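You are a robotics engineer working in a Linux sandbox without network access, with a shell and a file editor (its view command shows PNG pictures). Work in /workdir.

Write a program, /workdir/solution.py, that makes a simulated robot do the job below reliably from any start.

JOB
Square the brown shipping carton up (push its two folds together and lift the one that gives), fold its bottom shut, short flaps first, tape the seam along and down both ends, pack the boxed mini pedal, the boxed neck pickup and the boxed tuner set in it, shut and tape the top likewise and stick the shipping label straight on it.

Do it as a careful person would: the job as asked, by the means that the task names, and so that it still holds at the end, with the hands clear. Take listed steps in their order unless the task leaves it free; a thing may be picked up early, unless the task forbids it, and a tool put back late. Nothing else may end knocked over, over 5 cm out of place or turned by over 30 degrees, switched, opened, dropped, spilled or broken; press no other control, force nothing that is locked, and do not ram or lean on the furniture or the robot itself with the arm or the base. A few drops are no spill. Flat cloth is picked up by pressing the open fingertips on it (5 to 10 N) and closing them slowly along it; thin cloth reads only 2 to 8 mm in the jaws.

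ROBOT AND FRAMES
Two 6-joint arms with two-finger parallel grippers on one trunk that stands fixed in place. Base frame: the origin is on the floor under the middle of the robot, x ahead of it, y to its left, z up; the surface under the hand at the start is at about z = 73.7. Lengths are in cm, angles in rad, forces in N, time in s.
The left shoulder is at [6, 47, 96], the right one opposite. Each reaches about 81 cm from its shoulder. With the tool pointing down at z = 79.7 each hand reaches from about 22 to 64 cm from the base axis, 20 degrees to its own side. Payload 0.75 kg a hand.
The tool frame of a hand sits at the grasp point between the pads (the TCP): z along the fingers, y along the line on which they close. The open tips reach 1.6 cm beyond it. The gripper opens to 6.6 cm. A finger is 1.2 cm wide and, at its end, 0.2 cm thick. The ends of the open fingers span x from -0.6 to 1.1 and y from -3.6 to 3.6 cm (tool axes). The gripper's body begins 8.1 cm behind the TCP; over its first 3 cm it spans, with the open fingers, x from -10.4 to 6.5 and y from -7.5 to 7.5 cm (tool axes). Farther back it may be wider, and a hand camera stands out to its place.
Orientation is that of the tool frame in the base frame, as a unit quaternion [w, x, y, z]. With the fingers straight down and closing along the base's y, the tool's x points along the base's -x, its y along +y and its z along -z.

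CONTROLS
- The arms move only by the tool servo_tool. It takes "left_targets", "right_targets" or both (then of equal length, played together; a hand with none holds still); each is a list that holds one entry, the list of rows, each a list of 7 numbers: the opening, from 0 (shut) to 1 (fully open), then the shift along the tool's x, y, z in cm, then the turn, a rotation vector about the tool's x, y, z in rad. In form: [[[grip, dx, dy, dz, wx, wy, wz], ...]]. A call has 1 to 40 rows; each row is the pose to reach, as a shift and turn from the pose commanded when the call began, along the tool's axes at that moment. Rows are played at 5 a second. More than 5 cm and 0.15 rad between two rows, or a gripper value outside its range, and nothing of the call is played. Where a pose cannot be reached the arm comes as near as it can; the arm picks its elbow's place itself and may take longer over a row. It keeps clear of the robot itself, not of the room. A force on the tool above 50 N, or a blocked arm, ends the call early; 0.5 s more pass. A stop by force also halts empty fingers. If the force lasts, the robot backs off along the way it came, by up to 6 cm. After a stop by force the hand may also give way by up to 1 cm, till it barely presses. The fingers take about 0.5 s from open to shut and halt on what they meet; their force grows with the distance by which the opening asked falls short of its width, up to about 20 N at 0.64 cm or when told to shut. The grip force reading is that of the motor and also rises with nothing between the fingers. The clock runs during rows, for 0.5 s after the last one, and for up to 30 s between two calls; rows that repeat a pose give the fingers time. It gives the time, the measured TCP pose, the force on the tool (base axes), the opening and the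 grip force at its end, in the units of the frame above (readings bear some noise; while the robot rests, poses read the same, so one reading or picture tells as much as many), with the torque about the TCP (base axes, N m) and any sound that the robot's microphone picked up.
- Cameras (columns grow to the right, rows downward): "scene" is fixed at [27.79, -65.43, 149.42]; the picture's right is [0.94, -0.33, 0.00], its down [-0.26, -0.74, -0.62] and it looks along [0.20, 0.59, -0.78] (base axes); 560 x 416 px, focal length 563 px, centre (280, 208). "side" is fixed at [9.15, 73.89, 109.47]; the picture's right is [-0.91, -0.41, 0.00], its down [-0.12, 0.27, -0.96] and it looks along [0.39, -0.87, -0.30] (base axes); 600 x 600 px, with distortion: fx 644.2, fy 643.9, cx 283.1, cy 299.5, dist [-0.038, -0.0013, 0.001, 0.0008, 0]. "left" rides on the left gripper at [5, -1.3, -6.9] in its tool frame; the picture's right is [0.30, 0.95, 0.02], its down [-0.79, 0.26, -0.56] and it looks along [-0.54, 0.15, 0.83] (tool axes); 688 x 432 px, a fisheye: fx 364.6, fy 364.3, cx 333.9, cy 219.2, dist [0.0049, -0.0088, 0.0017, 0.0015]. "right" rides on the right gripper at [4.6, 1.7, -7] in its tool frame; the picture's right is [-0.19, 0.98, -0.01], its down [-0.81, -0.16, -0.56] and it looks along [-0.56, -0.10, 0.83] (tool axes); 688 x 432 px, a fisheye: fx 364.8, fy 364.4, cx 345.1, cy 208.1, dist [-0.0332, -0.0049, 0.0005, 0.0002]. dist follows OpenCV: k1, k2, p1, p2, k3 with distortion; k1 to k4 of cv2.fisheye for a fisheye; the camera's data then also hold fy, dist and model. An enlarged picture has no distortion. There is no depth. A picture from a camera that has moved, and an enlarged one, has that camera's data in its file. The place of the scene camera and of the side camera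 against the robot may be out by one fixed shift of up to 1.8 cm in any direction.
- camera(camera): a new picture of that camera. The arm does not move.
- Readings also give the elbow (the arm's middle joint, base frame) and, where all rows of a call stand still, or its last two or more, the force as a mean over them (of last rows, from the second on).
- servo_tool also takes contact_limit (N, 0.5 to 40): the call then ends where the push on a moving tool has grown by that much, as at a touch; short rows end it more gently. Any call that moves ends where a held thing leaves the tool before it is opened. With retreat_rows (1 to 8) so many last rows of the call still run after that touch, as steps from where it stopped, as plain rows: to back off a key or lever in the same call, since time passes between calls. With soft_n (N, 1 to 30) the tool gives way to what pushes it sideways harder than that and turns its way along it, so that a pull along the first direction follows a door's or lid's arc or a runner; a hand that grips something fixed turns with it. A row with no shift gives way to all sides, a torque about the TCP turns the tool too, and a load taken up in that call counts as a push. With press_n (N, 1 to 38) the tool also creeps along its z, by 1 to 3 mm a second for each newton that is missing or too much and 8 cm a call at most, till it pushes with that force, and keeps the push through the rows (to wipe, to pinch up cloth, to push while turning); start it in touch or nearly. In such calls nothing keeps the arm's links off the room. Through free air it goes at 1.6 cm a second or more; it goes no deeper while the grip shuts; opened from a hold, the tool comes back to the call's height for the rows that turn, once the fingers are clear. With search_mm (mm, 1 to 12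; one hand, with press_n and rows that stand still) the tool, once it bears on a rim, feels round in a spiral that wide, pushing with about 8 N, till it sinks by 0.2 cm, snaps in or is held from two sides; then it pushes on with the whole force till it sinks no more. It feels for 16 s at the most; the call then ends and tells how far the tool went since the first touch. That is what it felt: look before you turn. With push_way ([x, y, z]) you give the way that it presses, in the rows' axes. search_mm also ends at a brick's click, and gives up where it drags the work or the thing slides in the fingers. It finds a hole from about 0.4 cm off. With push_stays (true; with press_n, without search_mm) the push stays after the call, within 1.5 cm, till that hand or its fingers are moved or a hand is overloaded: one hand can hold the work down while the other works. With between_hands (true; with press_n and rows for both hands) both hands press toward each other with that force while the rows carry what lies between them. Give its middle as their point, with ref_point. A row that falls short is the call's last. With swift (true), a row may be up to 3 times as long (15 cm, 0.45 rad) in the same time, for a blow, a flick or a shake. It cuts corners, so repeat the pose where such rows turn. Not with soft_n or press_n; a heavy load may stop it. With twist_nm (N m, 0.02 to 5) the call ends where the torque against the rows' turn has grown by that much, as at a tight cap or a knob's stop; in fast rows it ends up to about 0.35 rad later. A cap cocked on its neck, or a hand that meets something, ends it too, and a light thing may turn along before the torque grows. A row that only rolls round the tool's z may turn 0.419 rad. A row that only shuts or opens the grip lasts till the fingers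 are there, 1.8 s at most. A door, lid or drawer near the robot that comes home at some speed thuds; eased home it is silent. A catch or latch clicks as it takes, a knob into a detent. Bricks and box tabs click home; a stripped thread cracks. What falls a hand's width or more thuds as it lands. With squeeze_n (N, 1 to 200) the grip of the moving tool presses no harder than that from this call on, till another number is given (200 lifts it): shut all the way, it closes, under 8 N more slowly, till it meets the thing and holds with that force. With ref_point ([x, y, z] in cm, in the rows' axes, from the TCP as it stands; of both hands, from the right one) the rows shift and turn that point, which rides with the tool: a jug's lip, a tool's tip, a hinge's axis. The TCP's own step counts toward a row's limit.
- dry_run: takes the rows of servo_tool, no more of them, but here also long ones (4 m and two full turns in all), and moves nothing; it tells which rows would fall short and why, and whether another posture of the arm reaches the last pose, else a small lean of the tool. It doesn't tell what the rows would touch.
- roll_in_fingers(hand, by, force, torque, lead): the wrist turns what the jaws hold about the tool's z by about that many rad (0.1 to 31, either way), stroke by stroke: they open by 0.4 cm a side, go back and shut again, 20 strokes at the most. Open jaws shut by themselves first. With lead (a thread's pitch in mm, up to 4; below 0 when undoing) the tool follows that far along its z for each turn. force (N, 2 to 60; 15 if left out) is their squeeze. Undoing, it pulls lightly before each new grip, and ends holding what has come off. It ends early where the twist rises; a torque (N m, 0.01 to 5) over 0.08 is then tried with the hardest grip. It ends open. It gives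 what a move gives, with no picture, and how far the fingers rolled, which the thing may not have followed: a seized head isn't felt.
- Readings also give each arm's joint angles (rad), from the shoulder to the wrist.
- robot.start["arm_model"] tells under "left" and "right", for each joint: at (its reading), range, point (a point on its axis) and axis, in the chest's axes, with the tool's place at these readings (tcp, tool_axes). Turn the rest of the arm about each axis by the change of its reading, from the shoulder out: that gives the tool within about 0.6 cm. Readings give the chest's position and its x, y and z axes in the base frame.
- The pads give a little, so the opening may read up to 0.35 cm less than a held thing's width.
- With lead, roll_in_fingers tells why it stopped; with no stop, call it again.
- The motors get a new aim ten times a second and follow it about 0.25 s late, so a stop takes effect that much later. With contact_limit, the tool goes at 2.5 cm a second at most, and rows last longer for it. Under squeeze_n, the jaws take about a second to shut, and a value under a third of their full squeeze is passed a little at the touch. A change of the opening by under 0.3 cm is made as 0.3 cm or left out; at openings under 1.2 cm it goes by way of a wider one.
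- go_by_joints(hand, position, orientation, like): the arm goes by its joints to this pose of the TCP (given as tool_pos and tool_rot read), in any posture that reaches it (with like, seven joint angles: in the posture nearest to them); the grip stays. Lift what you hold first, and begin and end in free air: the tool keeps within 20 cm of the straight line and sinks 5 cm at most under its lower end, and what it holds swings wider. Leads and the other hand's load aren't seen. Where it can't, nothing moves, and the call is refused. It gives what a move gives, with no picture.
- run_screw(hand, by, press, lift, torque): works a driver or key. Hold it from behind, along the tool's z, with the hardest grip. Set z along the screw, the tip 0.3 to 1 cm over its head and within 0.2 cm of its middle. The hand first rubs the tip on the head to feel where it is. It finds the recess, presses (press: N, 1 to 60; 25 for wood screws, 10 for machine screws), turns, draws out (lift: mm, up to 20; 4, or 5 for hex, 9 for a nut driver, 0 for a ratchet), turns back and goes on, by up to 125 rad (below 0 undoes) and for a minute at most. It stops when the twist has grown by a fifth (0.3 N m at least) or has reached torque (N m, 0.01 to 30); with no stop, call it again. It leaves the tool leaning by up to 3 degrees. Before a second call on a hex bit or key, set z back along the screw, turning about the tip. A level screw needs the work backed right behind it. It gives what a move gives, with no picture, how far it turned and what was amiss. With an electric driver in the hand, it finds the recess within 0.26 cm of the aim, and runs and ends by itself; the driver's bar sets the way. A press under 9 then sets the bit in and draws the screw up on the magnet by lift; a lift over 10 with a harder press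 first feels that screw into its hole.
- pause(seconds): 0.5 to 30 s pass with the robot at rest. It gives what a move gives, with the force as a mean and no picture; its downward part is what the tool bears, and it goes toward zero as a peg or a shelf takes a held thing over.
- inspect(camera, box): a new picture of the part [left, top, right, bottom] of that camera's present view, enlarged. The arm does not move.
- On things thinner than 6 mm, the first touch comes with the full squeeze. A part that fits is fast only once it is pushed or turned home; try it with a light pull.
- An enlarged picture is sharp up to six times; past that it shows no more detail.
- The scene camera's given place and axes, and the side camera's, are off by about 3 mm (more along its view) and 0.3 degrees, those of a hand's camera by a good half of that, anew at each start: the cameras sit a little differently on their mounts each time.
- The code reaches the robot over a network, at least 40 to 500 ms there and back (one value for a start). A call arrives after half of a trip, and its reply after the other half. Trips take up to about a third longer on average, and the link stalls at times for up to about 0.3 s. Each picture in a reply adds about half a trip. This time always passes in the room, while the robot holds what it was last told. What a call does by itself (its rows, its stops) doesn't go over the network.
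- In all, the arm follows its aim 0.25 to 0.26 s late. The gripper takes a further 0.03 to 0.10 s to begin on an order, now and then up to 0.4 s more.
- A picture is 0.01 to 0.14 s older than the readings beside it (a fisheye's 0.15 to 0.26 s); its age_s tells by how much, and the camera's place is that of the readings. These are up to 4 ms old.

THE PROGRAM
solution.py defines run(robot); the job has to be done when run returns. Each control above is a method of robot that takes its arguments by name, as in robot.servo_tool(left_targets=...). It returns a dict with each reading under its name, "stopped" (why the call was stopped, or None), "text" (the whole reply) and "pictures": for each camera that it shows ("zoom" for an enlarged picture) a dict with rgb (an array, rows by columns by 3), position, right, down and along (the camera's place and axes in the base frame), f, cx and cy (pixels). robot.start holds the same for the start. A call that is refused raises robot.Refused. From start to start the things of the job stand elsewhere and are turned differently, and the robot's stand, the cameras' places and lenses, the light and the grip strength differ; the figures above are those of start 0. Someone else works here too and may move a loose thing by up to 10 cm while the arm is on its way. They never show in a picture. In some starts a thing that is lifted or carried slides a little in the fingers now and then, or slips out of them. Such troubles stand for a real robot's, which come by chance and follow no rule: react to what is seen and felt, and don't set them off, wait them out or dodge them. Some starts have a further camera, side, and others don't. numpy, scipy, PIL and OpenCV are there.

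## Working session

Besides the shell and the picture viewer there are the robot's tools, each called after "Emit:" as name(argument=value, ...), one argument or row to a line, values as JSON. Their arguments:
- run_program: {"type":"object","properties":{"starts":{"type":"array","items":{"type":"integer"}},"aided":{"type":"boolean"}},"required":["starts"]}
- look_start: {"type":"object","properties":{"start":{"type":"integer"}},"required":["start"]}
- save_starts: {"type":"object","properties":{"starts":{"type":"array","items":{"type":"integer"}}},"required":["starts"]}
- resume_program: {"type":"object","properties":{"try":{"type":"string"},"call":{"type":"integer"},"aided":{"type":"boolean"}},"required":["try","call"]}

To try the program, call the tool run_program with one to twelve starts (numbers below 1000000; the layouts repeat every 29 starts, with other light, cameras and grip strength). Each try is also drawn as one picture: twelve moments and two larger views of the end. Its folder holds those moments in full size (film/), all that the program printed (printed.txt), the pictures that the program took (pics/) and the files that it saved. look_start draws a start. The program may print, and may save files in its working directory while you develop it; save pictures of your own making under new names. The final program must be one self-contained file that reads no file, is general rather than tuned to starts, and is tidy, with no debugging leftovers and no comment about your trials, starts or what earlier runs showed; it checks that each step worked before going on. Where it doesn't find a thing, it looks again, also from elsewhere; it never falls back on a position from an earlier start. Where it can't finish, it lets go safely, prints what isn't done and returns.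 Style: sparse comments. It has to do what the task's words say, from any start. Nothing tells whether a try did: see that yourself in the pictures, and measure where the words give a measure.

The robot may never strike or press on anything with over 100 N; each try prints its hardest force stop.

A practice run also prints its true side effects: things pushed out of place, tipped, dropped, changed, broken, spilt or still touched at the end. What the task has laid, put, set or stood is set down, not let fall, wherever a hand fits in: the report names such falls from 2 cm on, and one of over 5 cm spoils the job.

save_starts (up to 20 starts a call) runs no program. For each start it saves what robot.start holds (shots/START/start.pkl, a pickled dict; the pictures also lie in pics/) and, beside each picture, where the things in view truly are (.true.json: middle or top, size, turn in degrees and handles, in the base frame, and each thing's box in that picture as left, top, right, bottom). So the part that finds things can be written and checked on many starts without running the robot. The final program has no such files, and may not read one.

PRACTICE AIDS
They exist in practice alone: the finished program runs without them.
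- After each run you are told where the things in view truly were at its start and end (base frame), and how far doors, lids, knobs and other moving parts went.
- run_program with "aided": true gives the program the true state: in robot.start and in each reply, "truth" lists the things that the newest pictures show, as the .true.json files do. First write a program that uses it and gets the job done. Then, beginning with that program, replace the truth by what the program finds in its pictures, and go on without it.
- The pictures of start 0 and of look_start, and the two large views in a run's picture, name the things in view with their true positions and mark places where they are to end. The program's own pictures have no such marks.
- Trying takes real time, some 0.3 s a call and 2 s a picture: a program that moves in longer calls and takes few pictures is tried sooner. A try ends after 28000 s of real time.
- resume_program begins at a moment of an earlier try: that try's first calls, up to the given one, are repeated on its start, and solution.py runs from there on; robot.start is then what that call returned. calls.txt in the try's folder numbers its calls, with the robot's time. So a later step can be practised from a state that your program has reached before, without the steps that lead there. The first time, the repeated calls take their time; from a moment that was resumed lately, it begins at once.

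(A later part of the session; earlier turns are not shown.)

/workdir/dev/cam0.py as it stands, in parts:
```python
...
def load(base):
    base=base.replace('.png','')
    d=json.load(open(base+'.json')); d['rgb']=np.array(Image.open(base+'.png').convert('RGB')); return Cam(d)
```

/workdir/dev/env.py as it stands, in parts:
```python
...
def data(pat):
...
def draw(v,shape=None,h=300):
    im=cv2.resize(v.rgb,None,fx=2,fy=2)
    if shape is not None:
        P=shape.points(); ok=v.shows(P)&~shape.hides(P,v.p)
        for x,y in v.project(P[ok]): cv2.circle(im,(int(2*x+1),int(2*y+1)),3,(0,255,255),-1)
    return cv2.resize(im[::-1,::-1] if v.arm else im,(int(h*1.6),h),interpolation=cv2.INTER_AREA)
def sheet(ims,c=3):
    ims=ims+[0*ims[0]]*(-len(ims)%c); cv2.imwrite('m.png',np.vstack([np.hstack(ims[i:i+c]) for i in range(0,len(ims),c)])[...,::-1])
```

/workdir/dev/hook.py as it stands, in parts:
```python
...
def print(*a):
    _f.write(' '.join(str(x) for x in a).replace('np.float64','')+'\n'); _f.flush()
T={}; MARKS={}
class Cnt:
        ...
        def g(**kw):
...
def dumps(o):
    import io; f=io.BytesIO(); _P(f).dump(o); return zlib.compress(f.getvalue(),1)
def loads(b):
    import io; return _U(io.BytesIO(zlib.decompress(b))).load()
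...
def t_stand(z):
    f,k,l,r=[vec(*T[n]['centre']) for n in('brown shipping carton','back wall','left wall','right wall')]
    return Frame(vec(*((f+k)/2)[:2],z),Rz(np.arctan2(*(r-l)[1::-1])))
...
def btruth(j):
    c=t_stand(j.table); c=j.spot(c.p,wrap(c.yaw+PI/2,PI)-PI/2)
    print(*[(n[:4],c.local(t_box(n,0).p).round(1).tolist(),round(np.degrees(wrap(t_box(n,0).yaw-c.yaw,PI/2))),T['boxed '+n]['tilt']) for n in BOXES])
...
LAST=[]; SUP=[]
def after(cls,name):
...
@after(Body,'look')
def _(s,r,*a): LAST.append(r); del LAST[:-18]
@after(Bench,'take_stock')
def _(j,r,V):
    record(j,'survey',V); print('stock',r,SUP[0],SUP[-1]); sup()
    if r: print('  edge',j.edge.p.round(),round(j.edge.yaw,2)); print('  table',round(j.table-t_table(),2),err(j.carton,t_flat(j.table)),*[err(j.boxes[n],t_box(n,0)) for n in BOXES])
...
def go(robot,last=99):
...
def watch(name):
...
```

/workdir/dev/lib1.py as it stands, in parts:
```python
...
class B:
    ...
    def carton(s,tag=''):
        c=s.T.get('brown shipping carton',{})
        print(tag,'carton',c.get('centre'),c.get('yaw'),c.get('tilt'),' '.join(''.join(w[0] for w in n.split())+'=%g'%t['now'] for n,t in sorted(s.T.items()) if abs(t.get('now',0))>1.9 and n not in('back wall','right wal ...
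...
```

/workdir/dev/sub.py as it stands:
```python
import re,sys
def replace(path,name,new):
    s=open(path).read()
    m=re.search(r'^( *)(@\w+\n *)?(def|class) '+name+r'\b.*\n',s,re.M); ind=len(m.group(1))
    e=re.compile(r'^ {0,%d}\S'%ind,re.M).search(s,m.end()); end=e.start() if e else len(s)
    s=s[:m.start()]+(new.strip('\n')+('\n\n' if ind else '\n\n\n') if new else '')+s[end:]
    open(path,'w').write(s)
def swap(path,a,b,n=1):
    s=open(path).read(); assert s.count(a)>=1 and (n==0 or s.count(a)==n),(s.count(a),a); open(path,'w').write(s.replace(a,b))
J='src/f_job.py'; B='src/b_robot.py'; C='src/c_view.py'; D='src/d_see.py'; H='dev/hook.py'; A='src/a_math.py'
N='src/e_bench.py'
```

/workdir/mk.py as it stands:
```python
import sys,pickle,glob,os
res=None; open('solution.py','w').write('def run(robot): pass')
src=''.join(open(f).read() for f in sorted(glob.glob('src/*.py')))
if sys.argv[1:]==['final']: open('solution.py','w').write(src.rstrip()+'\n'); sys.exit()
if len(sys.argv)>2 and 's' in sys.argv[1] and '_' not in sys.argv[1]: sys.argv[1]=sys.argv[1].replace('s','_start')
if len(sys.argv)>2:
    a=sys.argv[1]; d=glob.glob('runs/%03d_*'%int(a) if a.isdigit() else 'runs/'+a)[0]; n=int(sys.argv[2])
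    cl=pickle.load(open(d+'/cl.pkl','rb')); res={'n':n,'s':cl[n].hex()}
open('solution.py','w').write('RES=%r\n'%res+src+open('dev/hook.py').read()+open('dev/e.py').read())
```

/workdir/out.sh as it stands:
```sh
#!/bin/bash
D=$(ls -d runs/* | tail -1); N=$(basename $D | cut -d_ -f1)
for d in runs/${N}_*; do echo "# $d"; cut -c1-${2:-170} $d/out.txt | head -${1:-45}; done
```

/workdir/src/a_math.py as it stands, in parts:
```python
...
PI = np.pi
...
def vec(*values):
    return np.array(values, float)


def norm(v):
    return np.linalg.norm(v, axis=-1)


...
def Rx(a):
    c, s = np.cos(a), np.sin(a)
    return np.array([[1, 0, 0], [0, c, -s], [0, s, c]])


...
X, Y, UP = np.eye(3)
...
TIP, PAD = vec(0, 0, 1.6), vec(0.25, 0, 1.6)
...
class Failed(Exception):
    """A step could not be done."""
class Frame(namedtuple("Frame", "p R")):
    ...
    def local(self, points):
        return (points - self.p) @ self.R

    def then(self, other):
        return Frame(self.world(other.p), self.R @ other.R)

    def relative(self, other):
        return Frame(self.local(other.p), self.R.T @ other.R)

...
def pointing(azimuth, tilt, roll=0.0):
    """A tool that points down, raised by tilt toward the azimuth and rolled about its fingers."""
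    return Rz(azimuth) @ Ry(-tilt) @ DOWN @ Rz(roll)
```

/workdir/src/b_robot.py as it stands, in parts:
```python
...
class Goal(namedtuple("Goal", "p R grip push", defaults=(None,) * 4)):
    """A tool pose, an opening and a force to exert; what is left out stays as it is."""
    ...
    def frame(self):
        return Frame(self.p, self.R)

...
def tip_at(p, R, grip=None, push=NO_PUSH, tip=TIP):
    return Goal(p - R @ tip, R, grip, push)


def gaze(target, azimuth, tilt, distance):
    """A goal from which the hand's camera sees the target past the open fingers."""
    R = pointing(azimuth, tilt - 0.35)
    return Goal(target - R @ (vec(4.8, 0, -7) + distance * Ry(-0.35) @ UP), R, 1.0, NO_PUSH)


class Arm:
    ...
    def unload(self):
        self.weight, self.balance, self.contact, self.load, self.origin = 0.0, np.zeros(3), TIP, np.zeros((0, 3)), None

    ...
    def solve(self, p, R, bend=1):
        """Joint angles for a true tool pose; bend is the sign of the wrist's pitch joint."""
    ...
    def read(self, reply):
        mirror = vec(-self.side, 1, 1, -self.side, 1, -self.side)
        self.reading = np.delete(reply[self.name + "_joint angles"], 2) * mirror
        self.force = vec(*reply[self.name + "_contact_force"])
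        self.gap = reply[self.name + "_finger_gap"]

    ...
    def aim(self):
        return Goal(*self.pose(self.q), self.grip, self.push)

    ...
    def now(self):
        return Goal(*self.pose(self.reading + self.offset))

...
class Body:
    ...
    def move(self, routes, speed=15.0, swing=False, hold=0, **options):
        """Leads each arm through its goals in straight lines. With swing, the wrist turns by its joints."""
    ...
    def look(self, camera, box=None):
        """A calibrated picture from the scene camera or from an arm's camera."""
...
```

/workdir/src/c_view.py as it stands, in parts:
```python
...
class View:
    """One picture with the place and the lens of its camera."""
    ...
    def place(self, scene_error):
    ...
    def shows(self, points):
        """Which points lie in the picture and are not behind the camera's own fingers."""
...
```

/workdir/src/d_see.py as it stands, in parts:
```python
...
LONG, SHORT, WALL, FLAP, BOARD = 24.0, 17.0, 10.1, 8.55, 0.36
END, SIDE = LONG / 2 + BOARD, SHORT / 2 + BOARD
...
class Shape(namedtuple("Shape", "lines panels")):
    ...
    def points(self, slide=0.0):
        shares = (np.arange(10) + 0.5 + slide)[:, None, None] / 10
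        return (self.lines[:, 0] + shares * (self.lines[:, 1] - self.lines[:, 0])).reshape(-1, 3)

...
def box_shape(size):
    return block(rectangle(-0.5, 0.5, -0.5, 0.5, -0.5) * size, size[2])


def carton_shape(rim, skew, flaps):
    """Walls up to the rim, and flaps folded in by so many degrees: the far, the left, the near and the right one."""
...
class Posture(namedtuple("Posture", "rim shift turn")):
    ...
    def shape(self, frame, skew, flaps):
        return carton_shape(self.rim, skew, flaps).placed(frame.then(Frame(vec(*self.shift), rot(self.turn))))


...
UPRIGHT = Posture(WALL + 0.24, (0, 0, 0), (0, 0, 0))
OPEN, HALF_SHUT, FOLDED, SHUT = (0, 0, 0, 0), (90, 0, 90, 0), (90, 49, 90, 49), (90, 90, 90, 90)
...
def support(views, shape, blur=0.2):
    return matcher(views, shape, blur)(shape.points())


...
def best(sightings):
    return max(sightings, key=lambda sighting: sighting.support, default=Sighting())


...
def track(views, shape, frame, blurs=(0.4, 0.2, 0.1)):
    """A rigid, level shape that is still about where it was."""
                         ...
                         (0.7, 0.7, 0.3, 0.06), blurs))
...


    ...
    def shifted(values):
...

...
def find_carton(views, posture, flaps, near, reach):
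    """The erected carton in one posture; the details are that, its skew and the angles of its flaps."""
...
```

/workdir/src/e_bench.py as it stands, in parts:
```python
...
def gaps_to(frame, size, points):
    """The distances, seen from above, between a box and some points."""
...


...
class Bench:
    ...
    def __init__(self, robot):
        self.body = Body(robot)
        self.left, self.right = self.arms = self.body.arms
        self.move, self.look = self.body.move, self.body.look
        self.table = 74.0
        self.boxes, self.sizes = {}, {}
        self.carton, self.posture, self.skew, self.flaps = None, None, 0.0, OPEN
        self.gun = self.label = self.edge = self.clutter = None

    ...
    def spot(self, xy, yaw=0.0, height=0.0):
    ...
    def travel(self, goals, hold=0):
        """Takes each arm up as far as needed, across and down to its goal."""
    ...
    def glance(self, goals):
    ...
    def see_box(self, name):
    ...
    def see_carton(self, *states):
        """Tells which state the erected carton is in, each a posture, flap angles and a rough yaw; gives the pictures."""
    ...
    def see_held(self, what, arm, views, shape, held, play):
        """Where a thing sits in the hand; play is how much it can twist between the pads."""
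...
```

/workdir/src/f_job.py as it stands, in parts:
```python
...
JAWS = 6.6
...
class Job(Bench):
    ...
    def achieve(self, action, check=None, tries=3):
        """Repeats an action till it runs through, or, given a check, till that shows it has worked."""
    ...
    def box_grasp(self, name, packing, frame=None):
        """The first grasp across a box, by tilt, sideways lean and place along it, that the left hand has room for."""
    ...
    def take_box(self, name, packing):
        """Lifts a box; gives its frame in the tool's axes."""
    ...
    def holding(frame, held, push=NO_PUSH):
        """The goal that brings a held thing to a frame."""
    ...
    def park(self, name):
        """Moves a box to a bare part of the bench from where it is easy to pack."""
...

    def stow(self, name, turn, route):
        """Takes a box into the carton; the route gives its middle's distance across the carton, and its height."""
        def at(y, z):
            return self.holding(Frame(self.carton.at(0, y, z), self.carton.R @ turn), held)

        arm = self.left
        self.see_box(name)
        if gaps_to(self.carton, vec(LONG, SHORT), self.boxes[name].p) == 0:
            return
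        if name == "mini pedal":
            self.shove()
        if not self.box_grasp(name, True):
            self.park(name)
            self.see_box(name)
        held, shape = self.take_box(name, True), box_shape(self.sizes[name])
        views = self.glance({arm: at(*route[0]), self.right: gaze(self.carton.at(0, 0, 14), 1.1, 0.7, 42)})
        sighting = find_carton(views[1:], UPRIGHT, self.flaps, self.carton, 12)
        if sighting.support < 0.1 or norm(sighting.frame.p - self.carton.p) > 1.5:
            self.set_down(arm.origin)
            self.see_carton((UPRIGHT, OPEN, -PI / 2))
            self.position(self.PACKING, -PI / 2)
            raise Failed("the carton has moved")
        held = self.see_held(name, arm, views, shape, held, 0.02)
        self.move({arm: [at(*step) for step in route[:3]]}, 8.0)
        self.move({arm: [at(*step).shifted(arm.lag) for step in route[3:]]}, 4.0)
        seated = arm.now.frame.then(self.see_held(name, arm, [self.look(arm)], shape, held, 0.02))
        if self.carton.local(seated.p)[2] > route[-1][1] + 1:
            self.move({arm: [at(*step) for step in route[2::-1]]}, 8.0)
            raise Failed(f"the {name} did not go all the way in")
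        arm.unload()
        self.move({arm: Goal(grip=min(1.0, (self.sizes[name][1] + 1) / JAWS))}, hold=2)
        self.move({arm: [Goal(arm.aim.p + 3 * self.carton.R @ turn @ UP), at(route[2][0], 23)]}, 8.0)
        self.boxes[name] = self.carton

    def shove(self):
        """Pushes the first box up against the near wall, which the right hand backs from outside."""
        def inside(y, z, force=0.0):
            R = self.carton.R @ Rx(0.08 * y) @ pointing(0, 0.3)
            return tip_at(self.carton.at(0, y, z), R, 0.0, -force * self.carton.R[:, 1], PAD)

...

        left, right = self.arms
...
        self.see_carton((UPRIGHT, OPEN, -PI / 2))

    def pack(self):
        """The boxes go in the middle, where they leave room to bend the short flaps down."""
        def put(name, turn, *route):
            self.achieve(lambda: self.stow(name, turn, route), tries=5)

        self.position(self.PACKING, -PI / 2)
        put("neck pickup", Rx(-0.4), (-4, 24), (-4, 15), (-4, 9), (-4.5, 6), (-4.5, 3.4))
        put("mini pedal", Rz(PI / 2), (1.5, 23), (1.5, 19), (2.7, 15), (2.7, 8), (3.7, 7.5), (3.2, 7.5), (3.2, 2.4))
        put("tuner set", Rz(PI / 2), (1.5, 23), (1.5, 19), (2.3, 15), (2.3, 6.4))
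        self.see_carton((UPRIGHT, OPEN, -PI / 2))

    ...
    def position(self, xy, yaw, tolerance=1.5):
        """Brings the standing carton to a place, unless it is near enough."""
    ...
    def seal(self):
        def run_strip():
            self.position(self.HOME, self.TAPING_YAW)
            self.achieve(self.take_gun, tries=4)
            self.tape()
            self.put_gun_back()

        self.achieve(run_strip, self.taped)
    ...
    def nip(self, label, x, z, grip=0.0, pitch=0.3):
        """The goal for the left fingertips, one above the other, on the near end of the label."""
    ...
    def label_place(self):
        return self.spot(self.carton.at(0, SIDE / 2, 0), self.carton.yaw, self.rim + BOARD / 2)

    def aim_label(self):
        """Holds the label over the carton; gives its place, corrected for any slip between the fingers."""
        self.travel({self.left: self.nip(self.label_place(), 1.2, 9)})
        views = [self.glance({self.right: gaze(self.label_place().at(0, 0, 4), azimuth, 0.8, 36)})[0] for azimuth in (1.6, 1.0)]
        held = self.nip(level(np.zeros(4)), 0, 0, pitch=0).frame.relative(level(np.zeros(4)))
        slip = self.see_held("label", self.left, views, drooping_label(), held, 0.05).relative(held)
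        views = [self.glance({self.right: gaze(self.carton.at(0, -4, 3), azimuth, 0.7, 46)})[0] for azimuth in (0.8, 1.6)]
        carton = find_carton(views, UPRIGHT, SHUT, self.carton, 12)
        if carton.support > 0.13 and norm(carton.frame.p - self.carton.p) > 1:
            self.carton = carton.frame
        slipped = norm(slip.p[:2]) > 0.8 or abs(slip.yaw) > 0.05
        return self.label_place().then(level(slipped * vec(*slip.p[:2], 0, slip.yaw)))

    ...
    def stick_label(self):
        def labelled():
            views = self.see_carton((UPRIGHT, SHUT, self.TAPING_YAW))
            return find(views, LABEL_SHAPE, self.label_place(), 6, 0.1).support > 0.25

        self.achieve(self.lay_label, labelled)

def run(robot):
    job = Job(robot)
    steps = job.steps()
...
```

Emit:
run_program(
  starts=[4],
  aided=true,
)

```text
start 4: the program ran to its end; ended at 19 s after 65 calls; force stops 0; side effects: none; picture: runs/105_start4/film.png
truly, at the start (base frame, cm): brown shipping carton middle [40.8, -17.7, 73.3], turned -92.0 degrees; boxed mini pedal middle [40.5, 7.2, 75.2], turned 84.0 degrees; brown shipping carton inside top [36.3, -17.6, 82.0], turned -92.0 degrees; boxed neck pickup middle [48.1, 7.7, 74.9], turned 80.0 degrees; boxed tuner set middle [31.6, 3.6, 75.0], turned -103.0 degrees; shipping label middle [59.3, 8.2, 80.6], turned -78.0 degrees; brown shipping carton left wall middle [40.9, -14.2, 74.0], turned to 2.0 degrees (shut 90.0, open 0.0); brown shipping carton left bottom flap middle [31.9, -13.9, 74.0], turned to 0.0 degrees (shut 90.0, open 0.0); brown shipping carton front bottom flap middle [31.4, -17.4, 73.3], turned to 0.0 degrees (shut 90.0, open 0.0); brown shipping carton back wall middle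 [40.1, -34.7, 74.3], turned to 178.0 degrees (shut 90.0, open 0.0); brown shipping carton back bottom flap middle [30.7, -34.3, 74.3], turned to 0.0 degrees (shut 90.0, open 0.0); power lead middle [42.1, 26.2, 73.4]; brown shipping carton left top flap middle [49.9, -14.6, 74.0], turned to 0.0 degrees (shut 90.0, open 0.0); brown shipping carton front top flap middle [50.1, -18.1, 73.3], turned to 0.0 degrees (shut 90.0, open 0.0); brown shipping carton right wall middle [40.0, -38.2, 73.6], turned to 2.0 degrees (shut 90.0, open 0.0); brown shipping carton right bottom flap middle [31.0, -37.9, 73.6], turned to -0.0 degrees (shut 90.0, open 0.0)
truly, at the end (base frame, cm): brown shipping carton middle [40.8, -17.7, 73.3], turned -92.0 degrees; boxed mini pedal middle [40.5, 7.2, 75.2], turned 84.0 degrees; brown shipping carton inside top [36.3, -17.6, 82.0], turned -92.0 degrees; boxed neck pickup middle [48.1, 7.7, 74.9], turned 80.0 degrees; boxed tuner set middle [31.6, 3.6, 75.0], turned -103.0 degrees; shipping label middle [59.3, 8.2, 80.6], turned -78.0 degrees; brown shipping carton left bottom flap middle [31.9, -13.9, 74.0], turned to 0.0 degrees (shut 90.0, open 0.0); brown shipping carton front bottom flap middle [31.4, -17.4, 73.3], turned to 0.0 degrees (shut 90.0, open 0.0); brown shipping carton left wall middle [40.9, -14.2, 74.0], turned to 2.0 degrees (shut 90.0, open 0.0); patch lead middle [39.0, 45.8, 73.5]; brown shipping carton left top flap middle [49.9, -14.6, 74.0], turned to 0.0 degrees (shut 90.0, open 0.0); patch plug middle [47.0, 39.2, 73.8], turned -117.0 degrees; power plug middle [46.7, 46.8, 73.7], turned -91.0 degrees; power lead middle [42.1, 26.2, 73.4]; patch plug middle [49.5, 44.0, 73.8], turned -113.0 degrees; brown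 shipping carton front top flap middle [50.1, -18.1, 73.3], turned to 0.0 degrees (shut 90.0, open 0.0)
truly, parts that move: brown shipping carton left wall turns from 90 (shut) to 0 (open) degrees: 2 at the start, 2 to 2 on the way, 2 at the end; brown shipping carton left bottom flap turns from 90 (shut) to 0 (open) degrees: 0 at the start, 0 to 0 on the way, 0 at the end; brown shipping carton front bottom flap turns from 90 (shut) to 0 (open) degrees: 0 at the start, 0 to 0 on the way, 0 at the end; brown shipping carton back wall turns from 90 (shut) to 0 (open) degrees: 178 at the start, 178 to 178 on the way, 178 at the end; brown shipping carton back bottom flap turns from 90 (shut) to 0 (open) degrees: 0 at the start, 0 to 0 on the way, 0 at the end; brown shipping carton left top flap turns from 90 (shut) to 0 (open) degrees: 0 at the start, 0 to 0 on the way, 0 at the end; brown shipping carton front top flap turns from 90 (shut) to 0 (open) degrees: 0 at the start, 0 to 0 on the way, 0 at the end; brown shipping carton right wall turns from 90 (shut) to 0 (open) degrees: 2 at the start, 2 to 2 on the way, 2 at the end
```

```bash
cd /workdir && sort -k9 -g $(ls -d runs/* | tail -1)/out.txt | head -32 | cut -c1-120; wc -l $(ls -d runs/* | tail -1)/out.txt
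```

```text
0 0.6 0 room 1.4 ease 0.64 z 4.5 True 
0.3 0.75 0.8 room 0.7 ease 0.33 z 5.5 True 
0 0.6 3.1 room 0.9 ease 0.64 z 6.0 True 
0 0.75 0 room 2.5 ease 0.62 z 6.5 True 
0.3 0.75 0 room 0.7 ease 0.62 z 6.5 True 
0.3 0.75 -2.4 room 0.9 ease 0.62 z 7.0 True 
0.3 0.9 0.8 room 2.0 ease 0.05 z 7.5 True 
0 0.75 3.1 room 1.8 ease 0.62 z 8.0 True 
0 0.9 0 room 3.5 ease 0.57 z 8.0 True 
0.3 0.9 0 room 1.7 ease 0.68 z 8.0 True 
0 0.9 -0.8 room 1.5 ease 0.57 z 8.5 True 
0 0.9 0.8 room 1.5 ease 0.09 z 8.5 True 
0.3 0.9 -0.8 room 1.0 ease 0.68 z 8.5 True 
0 0.9 -2.4 room 1.6 ease 0.57 z 9.0 True 
0.3 0.9 -2.4 room 2.2 ease 0.68 z 9.0 True 
0.6 0.9 -2.4 room 1.2 ease 0.44 z 9.0 True 
0 0.9 -1.57 room 1.8 ease 0.57 z 9.5 True 
0 1.05 0 room 4.4 ease 0.52 z 9.5 True 
0.3 0.9 -1.57 room 0.9 ease 0.68 z 9.5 True 
0 1.05 -0.8 room 2.8 ease 0.52 z 10.0 True 
0.3 1.05 -0.8 room 2.2 ease 0.63 z 10.0 True 
0.3 1.05 0 room 2.5 ease 0.63 z 10.0 True 
0 0.9 3.1 room 3.3 ease 0.57 z 10.5 True 
0.3 0.9 3.1 room 1.6 ease 0.68 z 10.5 True 
0 1.05 -1.57 room 3.1 ease 0.52 z 11.0 True 
0 1.05 -2.4 room 2.9 ease 0.52 z 11.0 True 
0.3 1.05 -1.57 room 2.1 ease 0.63 z 11.0 True 
0.3 1.05 -2.4 room 3.4 ease 0.63 z 11.0 True 
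0.6 1.05 -1.57 room 0.9 ease 0.54 z 11.0 True 
0.6 1.05 -2.4 room 2.1 ease 0.54 z 11.0 True 
0.6 1.2 0 room 1.2 ease 0.26 z 11.0 True 
0 1.2 0 room 5.2 ease 0.45 z 11.5 True 
63 runs/105_start4/out.txt
```

```bash
cd /workdir && python3 - <<'E'
exec(open('dev/sub.py').read())
replace(J,'shove','''    def shove(self):
        """Pushes the first box up against the near wall, which the right hand backs from outside."""
        def inside(y, z, force=0.0):
            R = self.carton.R @ Rx(0.08 * y) @ pointing(0, 0.3)
            return tip_at(self.carton.at(0, y, z), R, 0.0, -force * self.carton.R[:, 1], PAD)

        def outside(x, gap, force=0.0):
            R = self.carton.R @ pointing(PI / 2, 0.72)
            return tip_at(self.carton.at(x, -SIDE - gap, 9.3), R, 1.0, force * self.carton.R[:, 1])

        left, right = self.arms
        self.travel({left: inside(-0.7, 8), right: outside(16, 2)})
        self.move({left: [inside(-0.7, 2.8), inside(-1.4, 2.8), inside(-1.6, 2.8), inside(-3.7, 2.8, 2.5), inside(-2.4, 3.5)],
                   right: [outside(16, 2), outside(2, 2), outside(2, 0.5), outside(2, 0.3, 2.5), outside(2, 2), outside(16, 2)]}, 6.0)
        self.move({left: inside(-2.4, 22)}, 10.0)
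        self.see_carton((UPRIGHT, OPEN, -PI / 2))
''')
E
cat > dev/e.py <<'E'
MAXFAIL=1
@watch('shove')
def _(j,*r):
    j.look(j.left); btruth(j); return [j.carton.local(a.tip).round(1) for a in j.arms],j.carton.local(t_stand(j.table).p).round(1)
@after(Job,'stow')
def _(j,r,*a): j.look(j.left); btruth(j)
@after(Job,'see_held')
def _(j,r,w,a,*b):
    p=j.carton.local(a.now.frame.then(r).p).round(1)
    if abs(p[0])<3 and p[2]<12: print('   in carton',p)
def run(robot): go(robot,6)
E
python3 mk.py 101s4 316
```

```text
(no output)
```

Emit:
resume_program(
  try="101_start4",
  call=316,
  aided=true,
)

```text
start 4: the program ran to its end; ended at 892 s after 120 calls; force stops 0; side effects: none; picture: runs/106_start4/film.png
truly, at the start (base frame, cm): brown shipping carton middle [40.8, -17.7, 73.3], turned -92.0 degrees; boxed mini pedal middle [40.5, 7.2, 75.2], turned 84.0 degrees; brown shipping carton inside top [36.3, -17.6, 82.0], turned -92.0 degrees; boxed neck pickup middle [48.1, 7.7, 74.9], turned 80.0 degrees; boxed tuner set middle [31.6, 3.6, 75.0], turned -103.0 degrees; shipping label middle [59.3, 8.2, 80.6], turned -78.0 degrees; brown shipping carton left wall middle [40.9, -14.2, 74.0], turned to 2.0 degrees (shut 90.0, open 0.0); brown shipping carton left bottom flap middle [31.9, -13.9, 74.0], turned to 0.0 degrees (shut 90.0, open 0.0); brown shipping carton front bottom flap middle [31.4, -17.4, 73.3], turned to 0.0 degrees (shut 90.0, open 0.0); brown shipping carton back wall middle [40.1, -34.7, 74.3], turned to 178.0 degrees (shut 90.0, open 0.0); brown shipping carton back bottom flap middle [30.7, -34.3, 74.3], turned to 0.0 degrees (shut 90.0, open 0.0); power lead middle [42.1, 26.2, 73.4]; brown shipping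 carton left top flap middle [49.9, -14.6, 74.0], turned to 0.0 degrees (shut 90.0, open 0.0); brown shipping carton front top flap middle [50.1, -18.1, 73.3], turned to 0.0 degrees (shut 90.0, open 0.0); brown shipping carton right wall middle [40.0, -38.2, 73.6], turned to 2.0 degrees (shut 90.0, open 0.0); brown shipping carton right bottom flap middle [31.0, -37.9, 73.6], turned to -0.0 degrees (shut 90.0, open 0.0)
truly, at the end (base frame, cm): brown shipping carton middle [29.4, -3.6, 78.3], turned 91.0 degrees; boxed mini pedal middle [41.2, -3.3, 75.6], turned 1.0 degrees; boxed neck pickup middle [32.2, -3.7, 75.6], turned 91.0 degrees; boxed tuner set middle [40.6, 33.5, 75.0], turned 24.0 degrees; shipping label middle [59.3, 8.2, 80.6], turned -78.0 degrees; brown shipping carton right top flap middle [37.9, 9.0, 87.3], turned to -0.0 degrees (shut 90.0, open 0.0); brown shipping carton left top flap middle [38.3, -15.4, 87.3], turned to 0.0 degrees (shut 90.0, open 0.0); brown shipping carton right wall middle [37.9, 9.0, 78.3], turned to 87.8 degrees (shut 90.0, open 0.0); brown shipping carton front top flap middle [29.4, -3.6, 87.7], turned to -0.7 degrees (shut 90.0, open 0.0); brown shipping carton left wall middle [38.3, -15.4, 78.3], turned to 87.8 degrees (shut 90.0, open 0.0); power lead middle [42.1, 26.2, 73.4]; brown shipping carton back top flap middle [46.7, -2.7, 87.7], turned to 0.7 degrees (shut 90.0, open 0.0); patch plug middle [47.0, 39.2, 73.8], turned -117.0 degrees; power plug middle [52.3, 25.9, 73.7], turned -68.0 degrees; power plug middle [51.6, 32.2, 73.7], turned -79.0 degrees; patch lead middle [39.0, 45.8, 73.5]
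truly, parts that move: brown shipping carton left wall turns from 90 (shut) to 0 (open) degrees: 2 at the start, 2 to 87.8 on the way, 87.8 at the end; brown shipping carton left bottom flap turns from 90 (shut) to 0 (open) degrees: 0 at the start, 0 to 89.9 on the way, 89.9 at the end; brown shipping carton front bottom flap turns from 90 (shut) to 0 (open) degrees: 0 at the start, 0 to 90.1 on the way, 90.1 at the end; brown shipping carton back wall turns from 90 (shut) to 0 (open) degrees: 178 at the start, 92.2 to 178 on the way, 92.2 at the end; brown shipping carton back bottom flap turns from 90 (shut) to 0 (open) degrees: 0 at the start, 0 to 90.2 on the way, 90.2 at the end; brown shipping carton left top flap turns from 90 (shut) to 0 (open) degrees: 0 at the start, 0 to 0 on the way, 0 at the end; brown shipping carton front top flap turns from 90 (shut) to 0 (open) degrees: 0 at the start, -0.7 to 0.5 on the way, -0.7 at the end; brown shipping carton right wall turns from 90 (shut) to 0 (open) degrees: 2 at the start, 2 to 87.8 on the way, 87.8 at the end
```

```bash
cd /workdir && ./out.sh 70 200 | grep -v '^ held\|^ confirm'
```

```text
# runs/106_start4
 see up 328 [0.21] [37.9 -3.1] -1.57 [ 0.  0. -1.  0.] -1.9 ([0, 1, 0, -1], '[-0.   0.3  0. ] -0.2')
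 see 330 neck pickup [0.5, 0.21] [46. 18. 75.] -0.2 [ 0.2  0.3 -0.1] -0.3
   in carton [ 0.1 -4.5  3.3]
('mini', [-23.0, -4.4, 2.1], 25, 0) ('neck', [0.1, -4.8, 2.5], -2, 0) ('tune', [-37.0, 4.0, 1.9], 23, 0)
 see 350 mini pedal [0.5, 0.26] [33. 20. 75.] -1.1 [ 0.1  0.3 -0.1] -0.2
('mini', [-23.0, -4.4, 2.1], 25, 0) ('neck', [0.1, -4.8, 2.5], -2, 0) ('tune', [-37.0, 4.0, 1.9], 23, 0)
 w shove 351 [array([-25.9,  -7.5,  21.9]), array([17.4, -8.9, 39.7])] [ 0.3 -0.3  0. ]
('mini', [-23.0, -4.4, 2.1], 25, 0) ('neck', [0.1, -4.8, 2.5], -2, 0) ('tune', [-37.0, 4.0, 1.9], 23, 0)
 w shove 353 [array([ 0.1, -0.7,  8.2]), array([ 16.2, -10.8,   9.1])] [ 0.3 -0.3  0. ]
('mini', [-22.7, -4.6, 2.1], 25, 0) ('neck', [0.4, -5.9, 2.5], 0, 0) ('tune', [-36.7, 3.8, 1.9], 23, 0)
 w shove 355 [array([ 0.4, -2.5,  3.3]), array([ 15.9, -11. ,   9.2])] [-0.  -0.3  0. ]
('mini', [-22.7, -4.6, 2.1], 25, 0) ('neck', [0.4, -5.9, 2.5], 0, 0) ('tune', [-36.7, 3.8, 1.9], 23, 0)
 w shove 357 [array([ 0.3, -2.6, 22.1]), array([ 15.9, -11. ,   9.2])] [-0.  -0.3  0. ]
('mini', [-22.7, -4.6, 2.1], 25, 0) ('neck', [0.4, -5.9, 2.5], 0, 0) ('tune', [-36.7, 3.8, 1.9], 23, 0)
 w shove 359 [array([ 0.4, -2.4, 22.7]), array([ 16. , -10.8,  22.5])] [-0.  -0.3  0. ]
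('mini', [-22.7, -4.6, 2.1], 25, 0) ('neck', [0.4, -5.9, 2.5], 0, 0) ('tune', [-36.7, 3.8, 1.9], 23, 0)
 w shove 361 [array([-14. , -10.7,  39.7]), array([ 13.7, -10.9,  40.1])] [-0.  -0.3  0. ]
('mini', [-22.7, -4.6, 2.1], 25, 0) ('neck', [0.4, -5.9, 2.5], 0, 0) ('tune', [-36.7, 3.8, 1.9], 23, 0)
 w shove 365 [array([-28.6,  -6.2,  35.8]), array([28.5, -6.6, 35.9])] [-0.  -0.3  0. ]
 see up 368 [0.19] [37.6 -2.8] -1.56 [0. 1. 0. 0.] -1.8 ([0, 1, 0, -1], '[0.1 0.3 0. ] -0.2')
   in carton [0.1 3.8 2.4]
('mini', [0.2, 3.1, 2.5], 0, 0) ('neck', [0.5, -5.9, 2.5], 0, 0) ('tune', [-36.8, 3.2, 1.9], 23, 0)
 see 387 tuner set [0.52, 0.32] [41. 34. 75.] 0.4 [ 0.1  0.3 -0. ] 0.3
 see up 410 [0.25, 0.21] [38.1 -2.9] -1.56 [ 1. -0. -1.  1.] -2.2 ([0, 1, 0, -1], '[-0.   0.2  0. ] -0.2')
Setback: the carton has moved
   at 410 [] l lag=[ 0.1 -0.1 -0.2] F=[ 7. -4.  5.] r lag=[ 0.  -0.  -0.1] F=[7. 2. 4.] [6.6, 6.6]
 see 413 tuner set [0.5, 0.36] [41. 34. 75.] 0.4 [ 0.2  0.3 -0. ] 0.2
 see up 436 [0.22, 0.21] [38.1 -2.9] -1.56 [ 0.  0. -0.  1.] -1.9 ([0, 1, 0, -1], '[0.  0.3 0. ] -0.2')
Setback: the carton has moved
   at 436 [] l lag=[-0.   0.3 -0.1] F=[ 7. -4.  6.] r lag=[-0.  -0.  -0.3] F=[8. 2. 4.] [6.6, 6.6]
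  self.withdraw()
    ~~~~~~~~~~~~~^^
  File "solution.py", line 1961, in withdraw
    def withdraw(j): record(j,'fail',LAST[-4:]); print('   at',ROB.n,sup(3),ef(j.body),[a.gap for a in j.arms]); FAILS.append(1); assert len(FAILS)<=MAXFAIL; _wd(j)
                                                                                                                                         ^^^^^^^^^^^^^^^^^^^
AssertionError
```

```bash
cd /workdir && cat dev/env.py; ls runs/106_start4/pics | tail -42 | tr '\n' ' '; sed -n 60,188p src/c_view.py | head -5; sed -n 1,62p src/c_view.py
```

```text
import glob,sys,os,json
RES=None; ROB=object()
for _n in sorted(glob.glob('src/*.py')): exec(compile(open(_n).read(),_n,'exec'))
exec(open('dev/hook.py').read().replace("_f=open('out.txt','w')\ndef print","def _print").replace('Arm.between=between',''))
def data(pat):
    for f in sorted(f for p in pat.split() for f in glob.glob('runs/'+p+'.pkl')):
        d=loads(pickle.load(open(f,'rb'))); T.clear(); T.update(d['T'])
        for v in d['views']:
            if not hasattr(v,'gap'): v.gap=6.6
            v.maps={}
        if not hasattr(d['views'][0].arm,'white'):
            k=f.split('/')[1]; k=k if glob.glob('runs/'+k+'/*survey.pkl') else sorted(glob.glob('runs/*_'+k[4:]+'/*survey.pkl'))[-1].split('/')[1]
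            if k not in WH: sv=loads(pickle.load(open(glob.glob('runs/'+k+'/*survey.pkl')[0],'rb')))['views']; WH[k]={c:white_point([v for v in sv if v.arm and v.arm.name==c]) for c in('left','right')}
            for v in d['views']:
                if v.arm: v.arm.white=WH[k][v.arm.name]
        yield f[5:-4].replace('_start','s').replace('/d_',' '),d
SURVEYS='040_start0/*survey 056*/*survey 075*/*survey'
WH={}
def draw(v,shape=None,h=300):
    im=cv2.resize(v.rgb,None,fx=2,fy=2)
    if shape is not None:
        P=shape.points(); ok=v.shows(P)&~shape.hides(P,v.p)
        for x,y in v.project(P[ok]): cv2.circle(im,(int(2*x+1),int(2*y+1)),3,(0,255,255),-1)
    return cv2.resize(im[::-1,::-1] if v.arm else im,(int(h*1.6),h),interpolation=cv2.INTER_AREA)
def sheet(ims,c=3):
    ims=ims+[0*ims[0]]*(-len(ims)%c); cv2.imwrite('m.png',np.vstack([np.hstack(ims[i:i+c]) for i in range(0,len(ims),c)])[...,::-1])
424_right.json 424_right.png 427_left.json 427_left.png 430_left.json 430_left.png 432_left.json 432_left.png 434_left.json 434_left.png 439_left.json 439_left.png 443_left.json 443_left.png 444_right.json 444_right.png 452_left.json 452_left.png 453_right.json 453_right.png 455_left.json 455_left.png 456_right.json 456_right.png 459_left.json 459_left.png 462_left.json 462_left.png 467_left.json 467_left.png 470_left.json 470_left.png 471_right.json 471_right.png 479_left.json 479_left.png 480_right.json 480_right.png 482_left.json 482_left.png 483_right.json 483_right.png         return inside & (norm(pixels - self.centre) < 340) & ((share > 1) | (z > 1.9) | (abs(y) < self.gap / 2 - 0.7))

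    def sample(self, points, image=None):
        """The picture's values at a grid of points in the room, and which of them it shows."""
        pixels = self.project(points).astype(np.float32)
# ---------------------------------------------------------------- pictures and calibration

class View:
    """One picture with the place and the lens of its camera."""

    TINTS = {"orange": (23, 12, 0.55), "red": (0, 16, 0.5), "blue": (218, 25, 0.2), "green": (120, 34, 0.14)}

    def __init__(self, picture, arm):
        self.rgb, self.arm, self.maps = picture["rgb"], arm, {}
        u, _, vt = np.linalg.svd(np.array([picture["right"], picture["down"], picture["along"]], float).T)
        self.told = np.array(picture["position"], float), u @ vt
        self.focal = vec(picture["f"], picture.get("fy", picture["f"]))
        self.centre = vec(picture["cx"], picture["cy"]) - 0.5
        self.fisheye = np.array(picture["dist"], float) if picture.get("model") == "fisheye" else None
        if arm:
            self.reading, self.gap = arm.reading.copy(), arm.gap

    def place(self, scene_error):
        p, R = self.told
        error = scene_error
        if self.arm:
            told_p, told_R = self.arm.links(self.reading)[2:]
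            true_p, true_R = self.arm.pose(self.reading + self.arm.offset)
            p, R, error = true_p + true_R @ told_R.T @ (p - told_p), true_R @ told_R.T @ R, self.arm.mount
        self.p, self.R = p + R @ error[:3], R @ rot(error[3:])

    def stretch(self, angle):
        k, a2 = self.fisheye, angle * angle
        return 1 + a2 * (k[0] + a2 * (k[1] + a2 * (k[2] + a2 * k[3])))

    def project(self, points):
        d = (points - self.p) @ self.R
        if self.fisheye is None:
            scale = 1 / np.maximum(d[..., 2], 1e-3)
        else:
            r = np.hypot(d[..., 0], d[..., 1]) + 1e-9
            angle = np.minimum(np.arctan2(r, d[..., 2]), 1.5)
            scale = angle * self.stretch(angle) / r
        return d[..., :2] * scale[..., None] * self.focal + self.centre

    def rays(self, pixels):
        xy = (pixels - self.centre) / self.focal
        r = norm(xy) + 1e-9
        angle = np.arctan(r)
        if self.fisheye is not None:
            for _ in range(10):
                angle = r / self.stretch(angle)
        return np.concatenate([xy * (np.sin(angle) / r)[..., None], np.cos(angle)[..., None]], -1) @ self.R.T

    def shows(self, points):
        """Which points lie in the picture and are not behind the camera's own fingers."""
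        pixels, (height, width) = self.project(points), self.rgb.shape[:2]
        inside = (pixels > 3).all(-1) & (pixels < [width - 4, height - 4]).all(-1)
        if not self.arm:
            return inside
        tool = Frame(*self.arm.pose(self.reading + self.arm.offset))
        eye, way, face = tool.local(self.p), (points - self.p) @ tool.R, vec(1, 0, -0.37)
        share = (-1.2 - eye @ face) / np.minimum(way @ face, -1e-6)
        y, z = eye[1] + share * way[..., 1], eye[2] + share * way[..., 2]
        return inside & (norm(pixels - self.centre) < 340) & ((share > 1) | (z > 1.9) | (abs(y) < self.gap / 2 - 0.7))

    def sample(self, points, image=None):
```

```bash
cd /workdir && python3 - <<'E'
exec(open('dev/sub.py').read())
swap(H,"def _(s,r,*a): LAST.append(r); del LAST[:-18]\n","""def _(s,r,*a):
    LAST.append(r); del LAST[:-18]; v=copy(r); v.maps={}; v.rgb=cv2.imencode('.jpg',r.rgb,[1,97])[1]; r.n=v.n=ROB.n
    pickle.dump((ROB.n,dumps((v,T))),open('views.pkl','ab'))
""")
open('dev/env.py','a').write('''
def views_of(run,*ns):
    f=open(glob.glob('runs/'+run.replace('s','_start'))[0]+'/views.pkl','rb'); out=[]
    while True:
        try: n,b=pickle.load(f)
        except EOFError: return out
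        if not ns: out.append(n)
        elif ns[0]<=n<=ns[-1]: v,t=loads(b); v.rgb=cv2.imdecode(v.rgb,1); T.clear(); T.update(t); out.append(v)
''')
exec(open('dev/env.py').read())
n,d=next(data('106*/d_410_fail')); arm=d['arms'][1]; ims=[]
for k in ('444','471'):
    pic=json.load(open(f'runs/106_start4/pics/{k}_right.json')); pic['rgb']=cv2.imread(f'runs/106_start4/pics/{k}_right.png')[...,::-1].copy()
    c=d['prior']['carton']; g=gaze(c.at(0,0,14),1.1,.7,42); arm.reading=arm.solve(g.p,g.R)-arm.offset
    v=View(pic,arm); v.place(np.zeros(6))
    s=find_carton([v],UPRIGHT,OPEN,c,12); sh=UPRIGHT.shape(c,0,OPEN)
    print(s.support,c.relative(s.frame).p,s.frame.yaw,s.details[1:],support([v],sh),track([v],carton_shape(UPRIGHT.rim,-.035,OPEN),c),v.shows(sh.points()).mean())
    ims+=[draw(v,UPRIGHT.shape(s.frame,*s.details[1:]),400)]
sheet(ims,2)
E
```

```text
0.2523899586815883 [-7.46 -4.66  0.  ] -1.5899207721508424 (np.float64(-0.014452758961400436), array([-26.86,   7.59,  32.52,   0.03])) 0.056149724074385565 Sighting(support=np.float64(0.16461320626984843), frame=Frame(p=array([38.17, -2.68, 73.09]), R=array([[ 0.01,  1.  ,  0.  ],
       [-1.  ,  0.01,  0.  ],
       [ 0.  ,  0.  ,  1.  ]])), details=None) 0.76875
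0.25281398614918105 [-7.46 -4.49  0.  ] -1.5854826868358416 (np.float64(0.004132564028121437), array([-27.1 ,  10.21,  34.98,   0.23])) 0.07445342422917575 Sighting(support=np.float64(0.1668229067124112), frame=Frame(p=array([38.17, -2.75, 73.07]), R=array([[ 0.,  1.,  0.],
       [-1.,  0.,  0.],
       [ 0.,  0.,  1.]])), details=None) 0.765625
```

View /workdir/m.png

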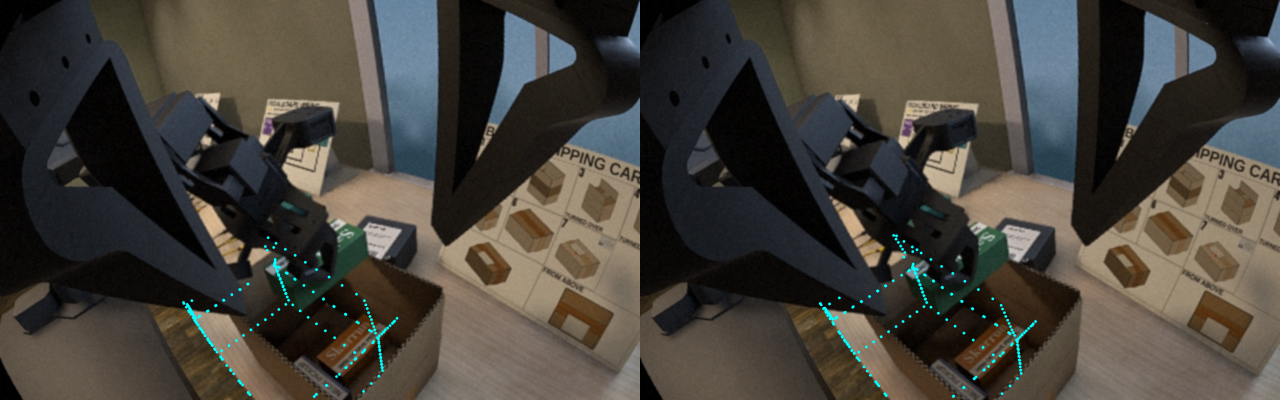

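```bash
cd /workdir && python3 - <<'E'
exec(open('dev/sub.py').read())
replace(N,'see_carton','''    def see_carton(self, *states, arms=None):
        """Tells which state the erected carton is in, each a posture, flap angles and a rough yaw; gives the pictures."""
        views = []
        for stations, reach in ((((0.9, 0.55, 46), (1.35, 0.85, 50)), 12), (((1.6, 0.6, 46), (0.5, 0.3, 40)), 24)):
            target = self.carton.at(0, 0, 8)
            for azimuth, tilt, distance in stations:
                views += self.glance({arm: gaze(target, -arm.side * azimuth, tilt, distance) for arm in arms or self.arms})
            sighting = best(find_carton(views, posture, flaps, self.spot(target, yaw), reach)
                            for posture, flaps, yaw in states)
            if sighting.support > 0.13:
                _, self.carton, (self.posture, self.skew, self.flaps) = sighting
                self.lookouts = {view.arm: (view.arm.aim, self.carton_support(view)) for view in views}
                return views
        raise Failed("the carton was not found")

    def carton_support(self, view):
        return support([view], self.posture.shape(self.carton, self.skew, self.flaps), 0.3)

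    def carton_unmoved(self, arm):
        """Looks again from where the carton was last seen."""
        goal, before = self.lookouts[arm]
        return self.carton_support(*self.glance({arm: goal})) > 0.6 * before
''')
swap(N,"self.boxes, self.sizes = {}, {}","self.boxes, self.sizes, self.lookouts = {}, {}, {}")
replace(J,'stow','''    def stow(self, name, turn, route):
        """Takes a box into the carton; the route gives its middle's distance across the carton, and its height."""
        def at(y, z):
            return self.holding(Frame(self.carton.at(0, y, z), self.carton.R @ turn), held)

        arm = self.left
        if name == "mini pedal":
            self.shove()
        self.ready_to_pack()
        self.see_box(name)
        if gaps_to(self.carton, vec(LONG, SHORT), self.boxes[name].p) == 0:
            return
        if not self.box_grasp(name, True):
            self.park(name)
            self.see_box(name)
        held, shape = self.take_box(name, True), box_shape(self.sizes[name])
        if not self.carton_unmoved(self.right):
            raise Failed("the carton has moved")
        held = self.see_held(name, arm, self.glance({arm: at(*route[0])}), shape, held, 0.02)
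        self.move({arm: [at(*step) for step in route[:3]]}, 8.0)
        self.move({arm: [at(*step).shifted(arm.lag) for step in route[3:]]}, 4.0)
        seated = arm.now.frame.then(self.see_held(name, arm, [self.look(arm)], shape, held, 0.02))
        if self.carton.local(seated.p)[2] > route[-1][1] + 1:
            self.move({arm: [at(*step) for step in route[2::-1]]}, 8.0)
            raise Failed(f"the {name} did not go all the way in")
        arm.unload()
        self.move({arm: Goal(grip=min(1.0, (self.sizes[name][1] + 1) / JAWS))}, hold=2)
        self.move({arm: [Goal(arm.aim.p + 3 * self.carton.R @ turn @ UP), at(route[2][0], 23)]}, 8.0)
        self.boxes[name] = self.carton

    def ready_to_pack(self):
        self.see_carton((UPRIGHT, OPEN, self.carton.yaw))
        self.position(self.PACKING, -PI / 2, 2)
''')
swap(J,'''        left, right = self.arms
        self.travel({left: inside(''','''        left, right = self.arms
        self.ready_to_pack()
        self.travel({left: inside(''')
swap(J,'''        self.move({left: inside(-2.4, 22)}, 10.0)
        self.see_carton((UPRIGHT, OPEN, -PI / 2))
''','''        self.move({left: inside(-2.4, 22)}, 10.0)
''')
swap(J,'''        self.position(self.PACKING, -PI / 2)
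        put("neck''','''        put("neck''')
swap(J,'''            self.achieve(self.take_gun, tries=4)
''','''            self.achieve(self.take_gun, tries=4)
            if not self.carton_unmoved(self.left):
                raise Failed("the carton has moved")
''')
swap(J,'''        self.travel({self.left: self.nip(self.label_place(), 1.2, 9)})
''','''        if not self.carton_unmoved(self.right):
            self.see_carton((UPRIGHT, SHUT, self.TAPING_YAW), arms=[self.right])
        self.travel({self.left: self.nip(self.label_place(), 1.2, 9)})
''')
swap(J,'''        views = [self.glance({self.right: gaze(self.carton.at(0, -4, 3), azimuth, 0.7, 46)})[0] for azimuth in (0.8, 1.6)]
        carton = find_carton(views, UPRIGHT, SHUT, self.carton, 12)
        if carton.support > 0.13 and norm(carton.frame.p - self.carton.p) > 1:
            self.carton = carton.frame
''','')
swap(J,"self.carton.at(0, SIDE / 2, 0)","self.carton.at(0, 4.1, 0)")
swap(J,"        self.achieve(self.lay_label, labelled)\n\ndef run","        self.achieve(self.lay_label, labelled)\n\n\ndef run")
open(H,'a').write('''@after(Bench,'carton_unmoved')
def _(j,r,a): print(' see unmoved',r,round(j.lookouts[a][1],2),round(j.carton_support(LAST[-1]),2))
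''')
E
cat > dev/e.py <<'E'
PEEK[0]=0
@after(Job,'stow')
def _(j,r,*a): j.look(j.left); btruth(j)
run=go
E
python3 mk.py
```

```text
(no output)
```

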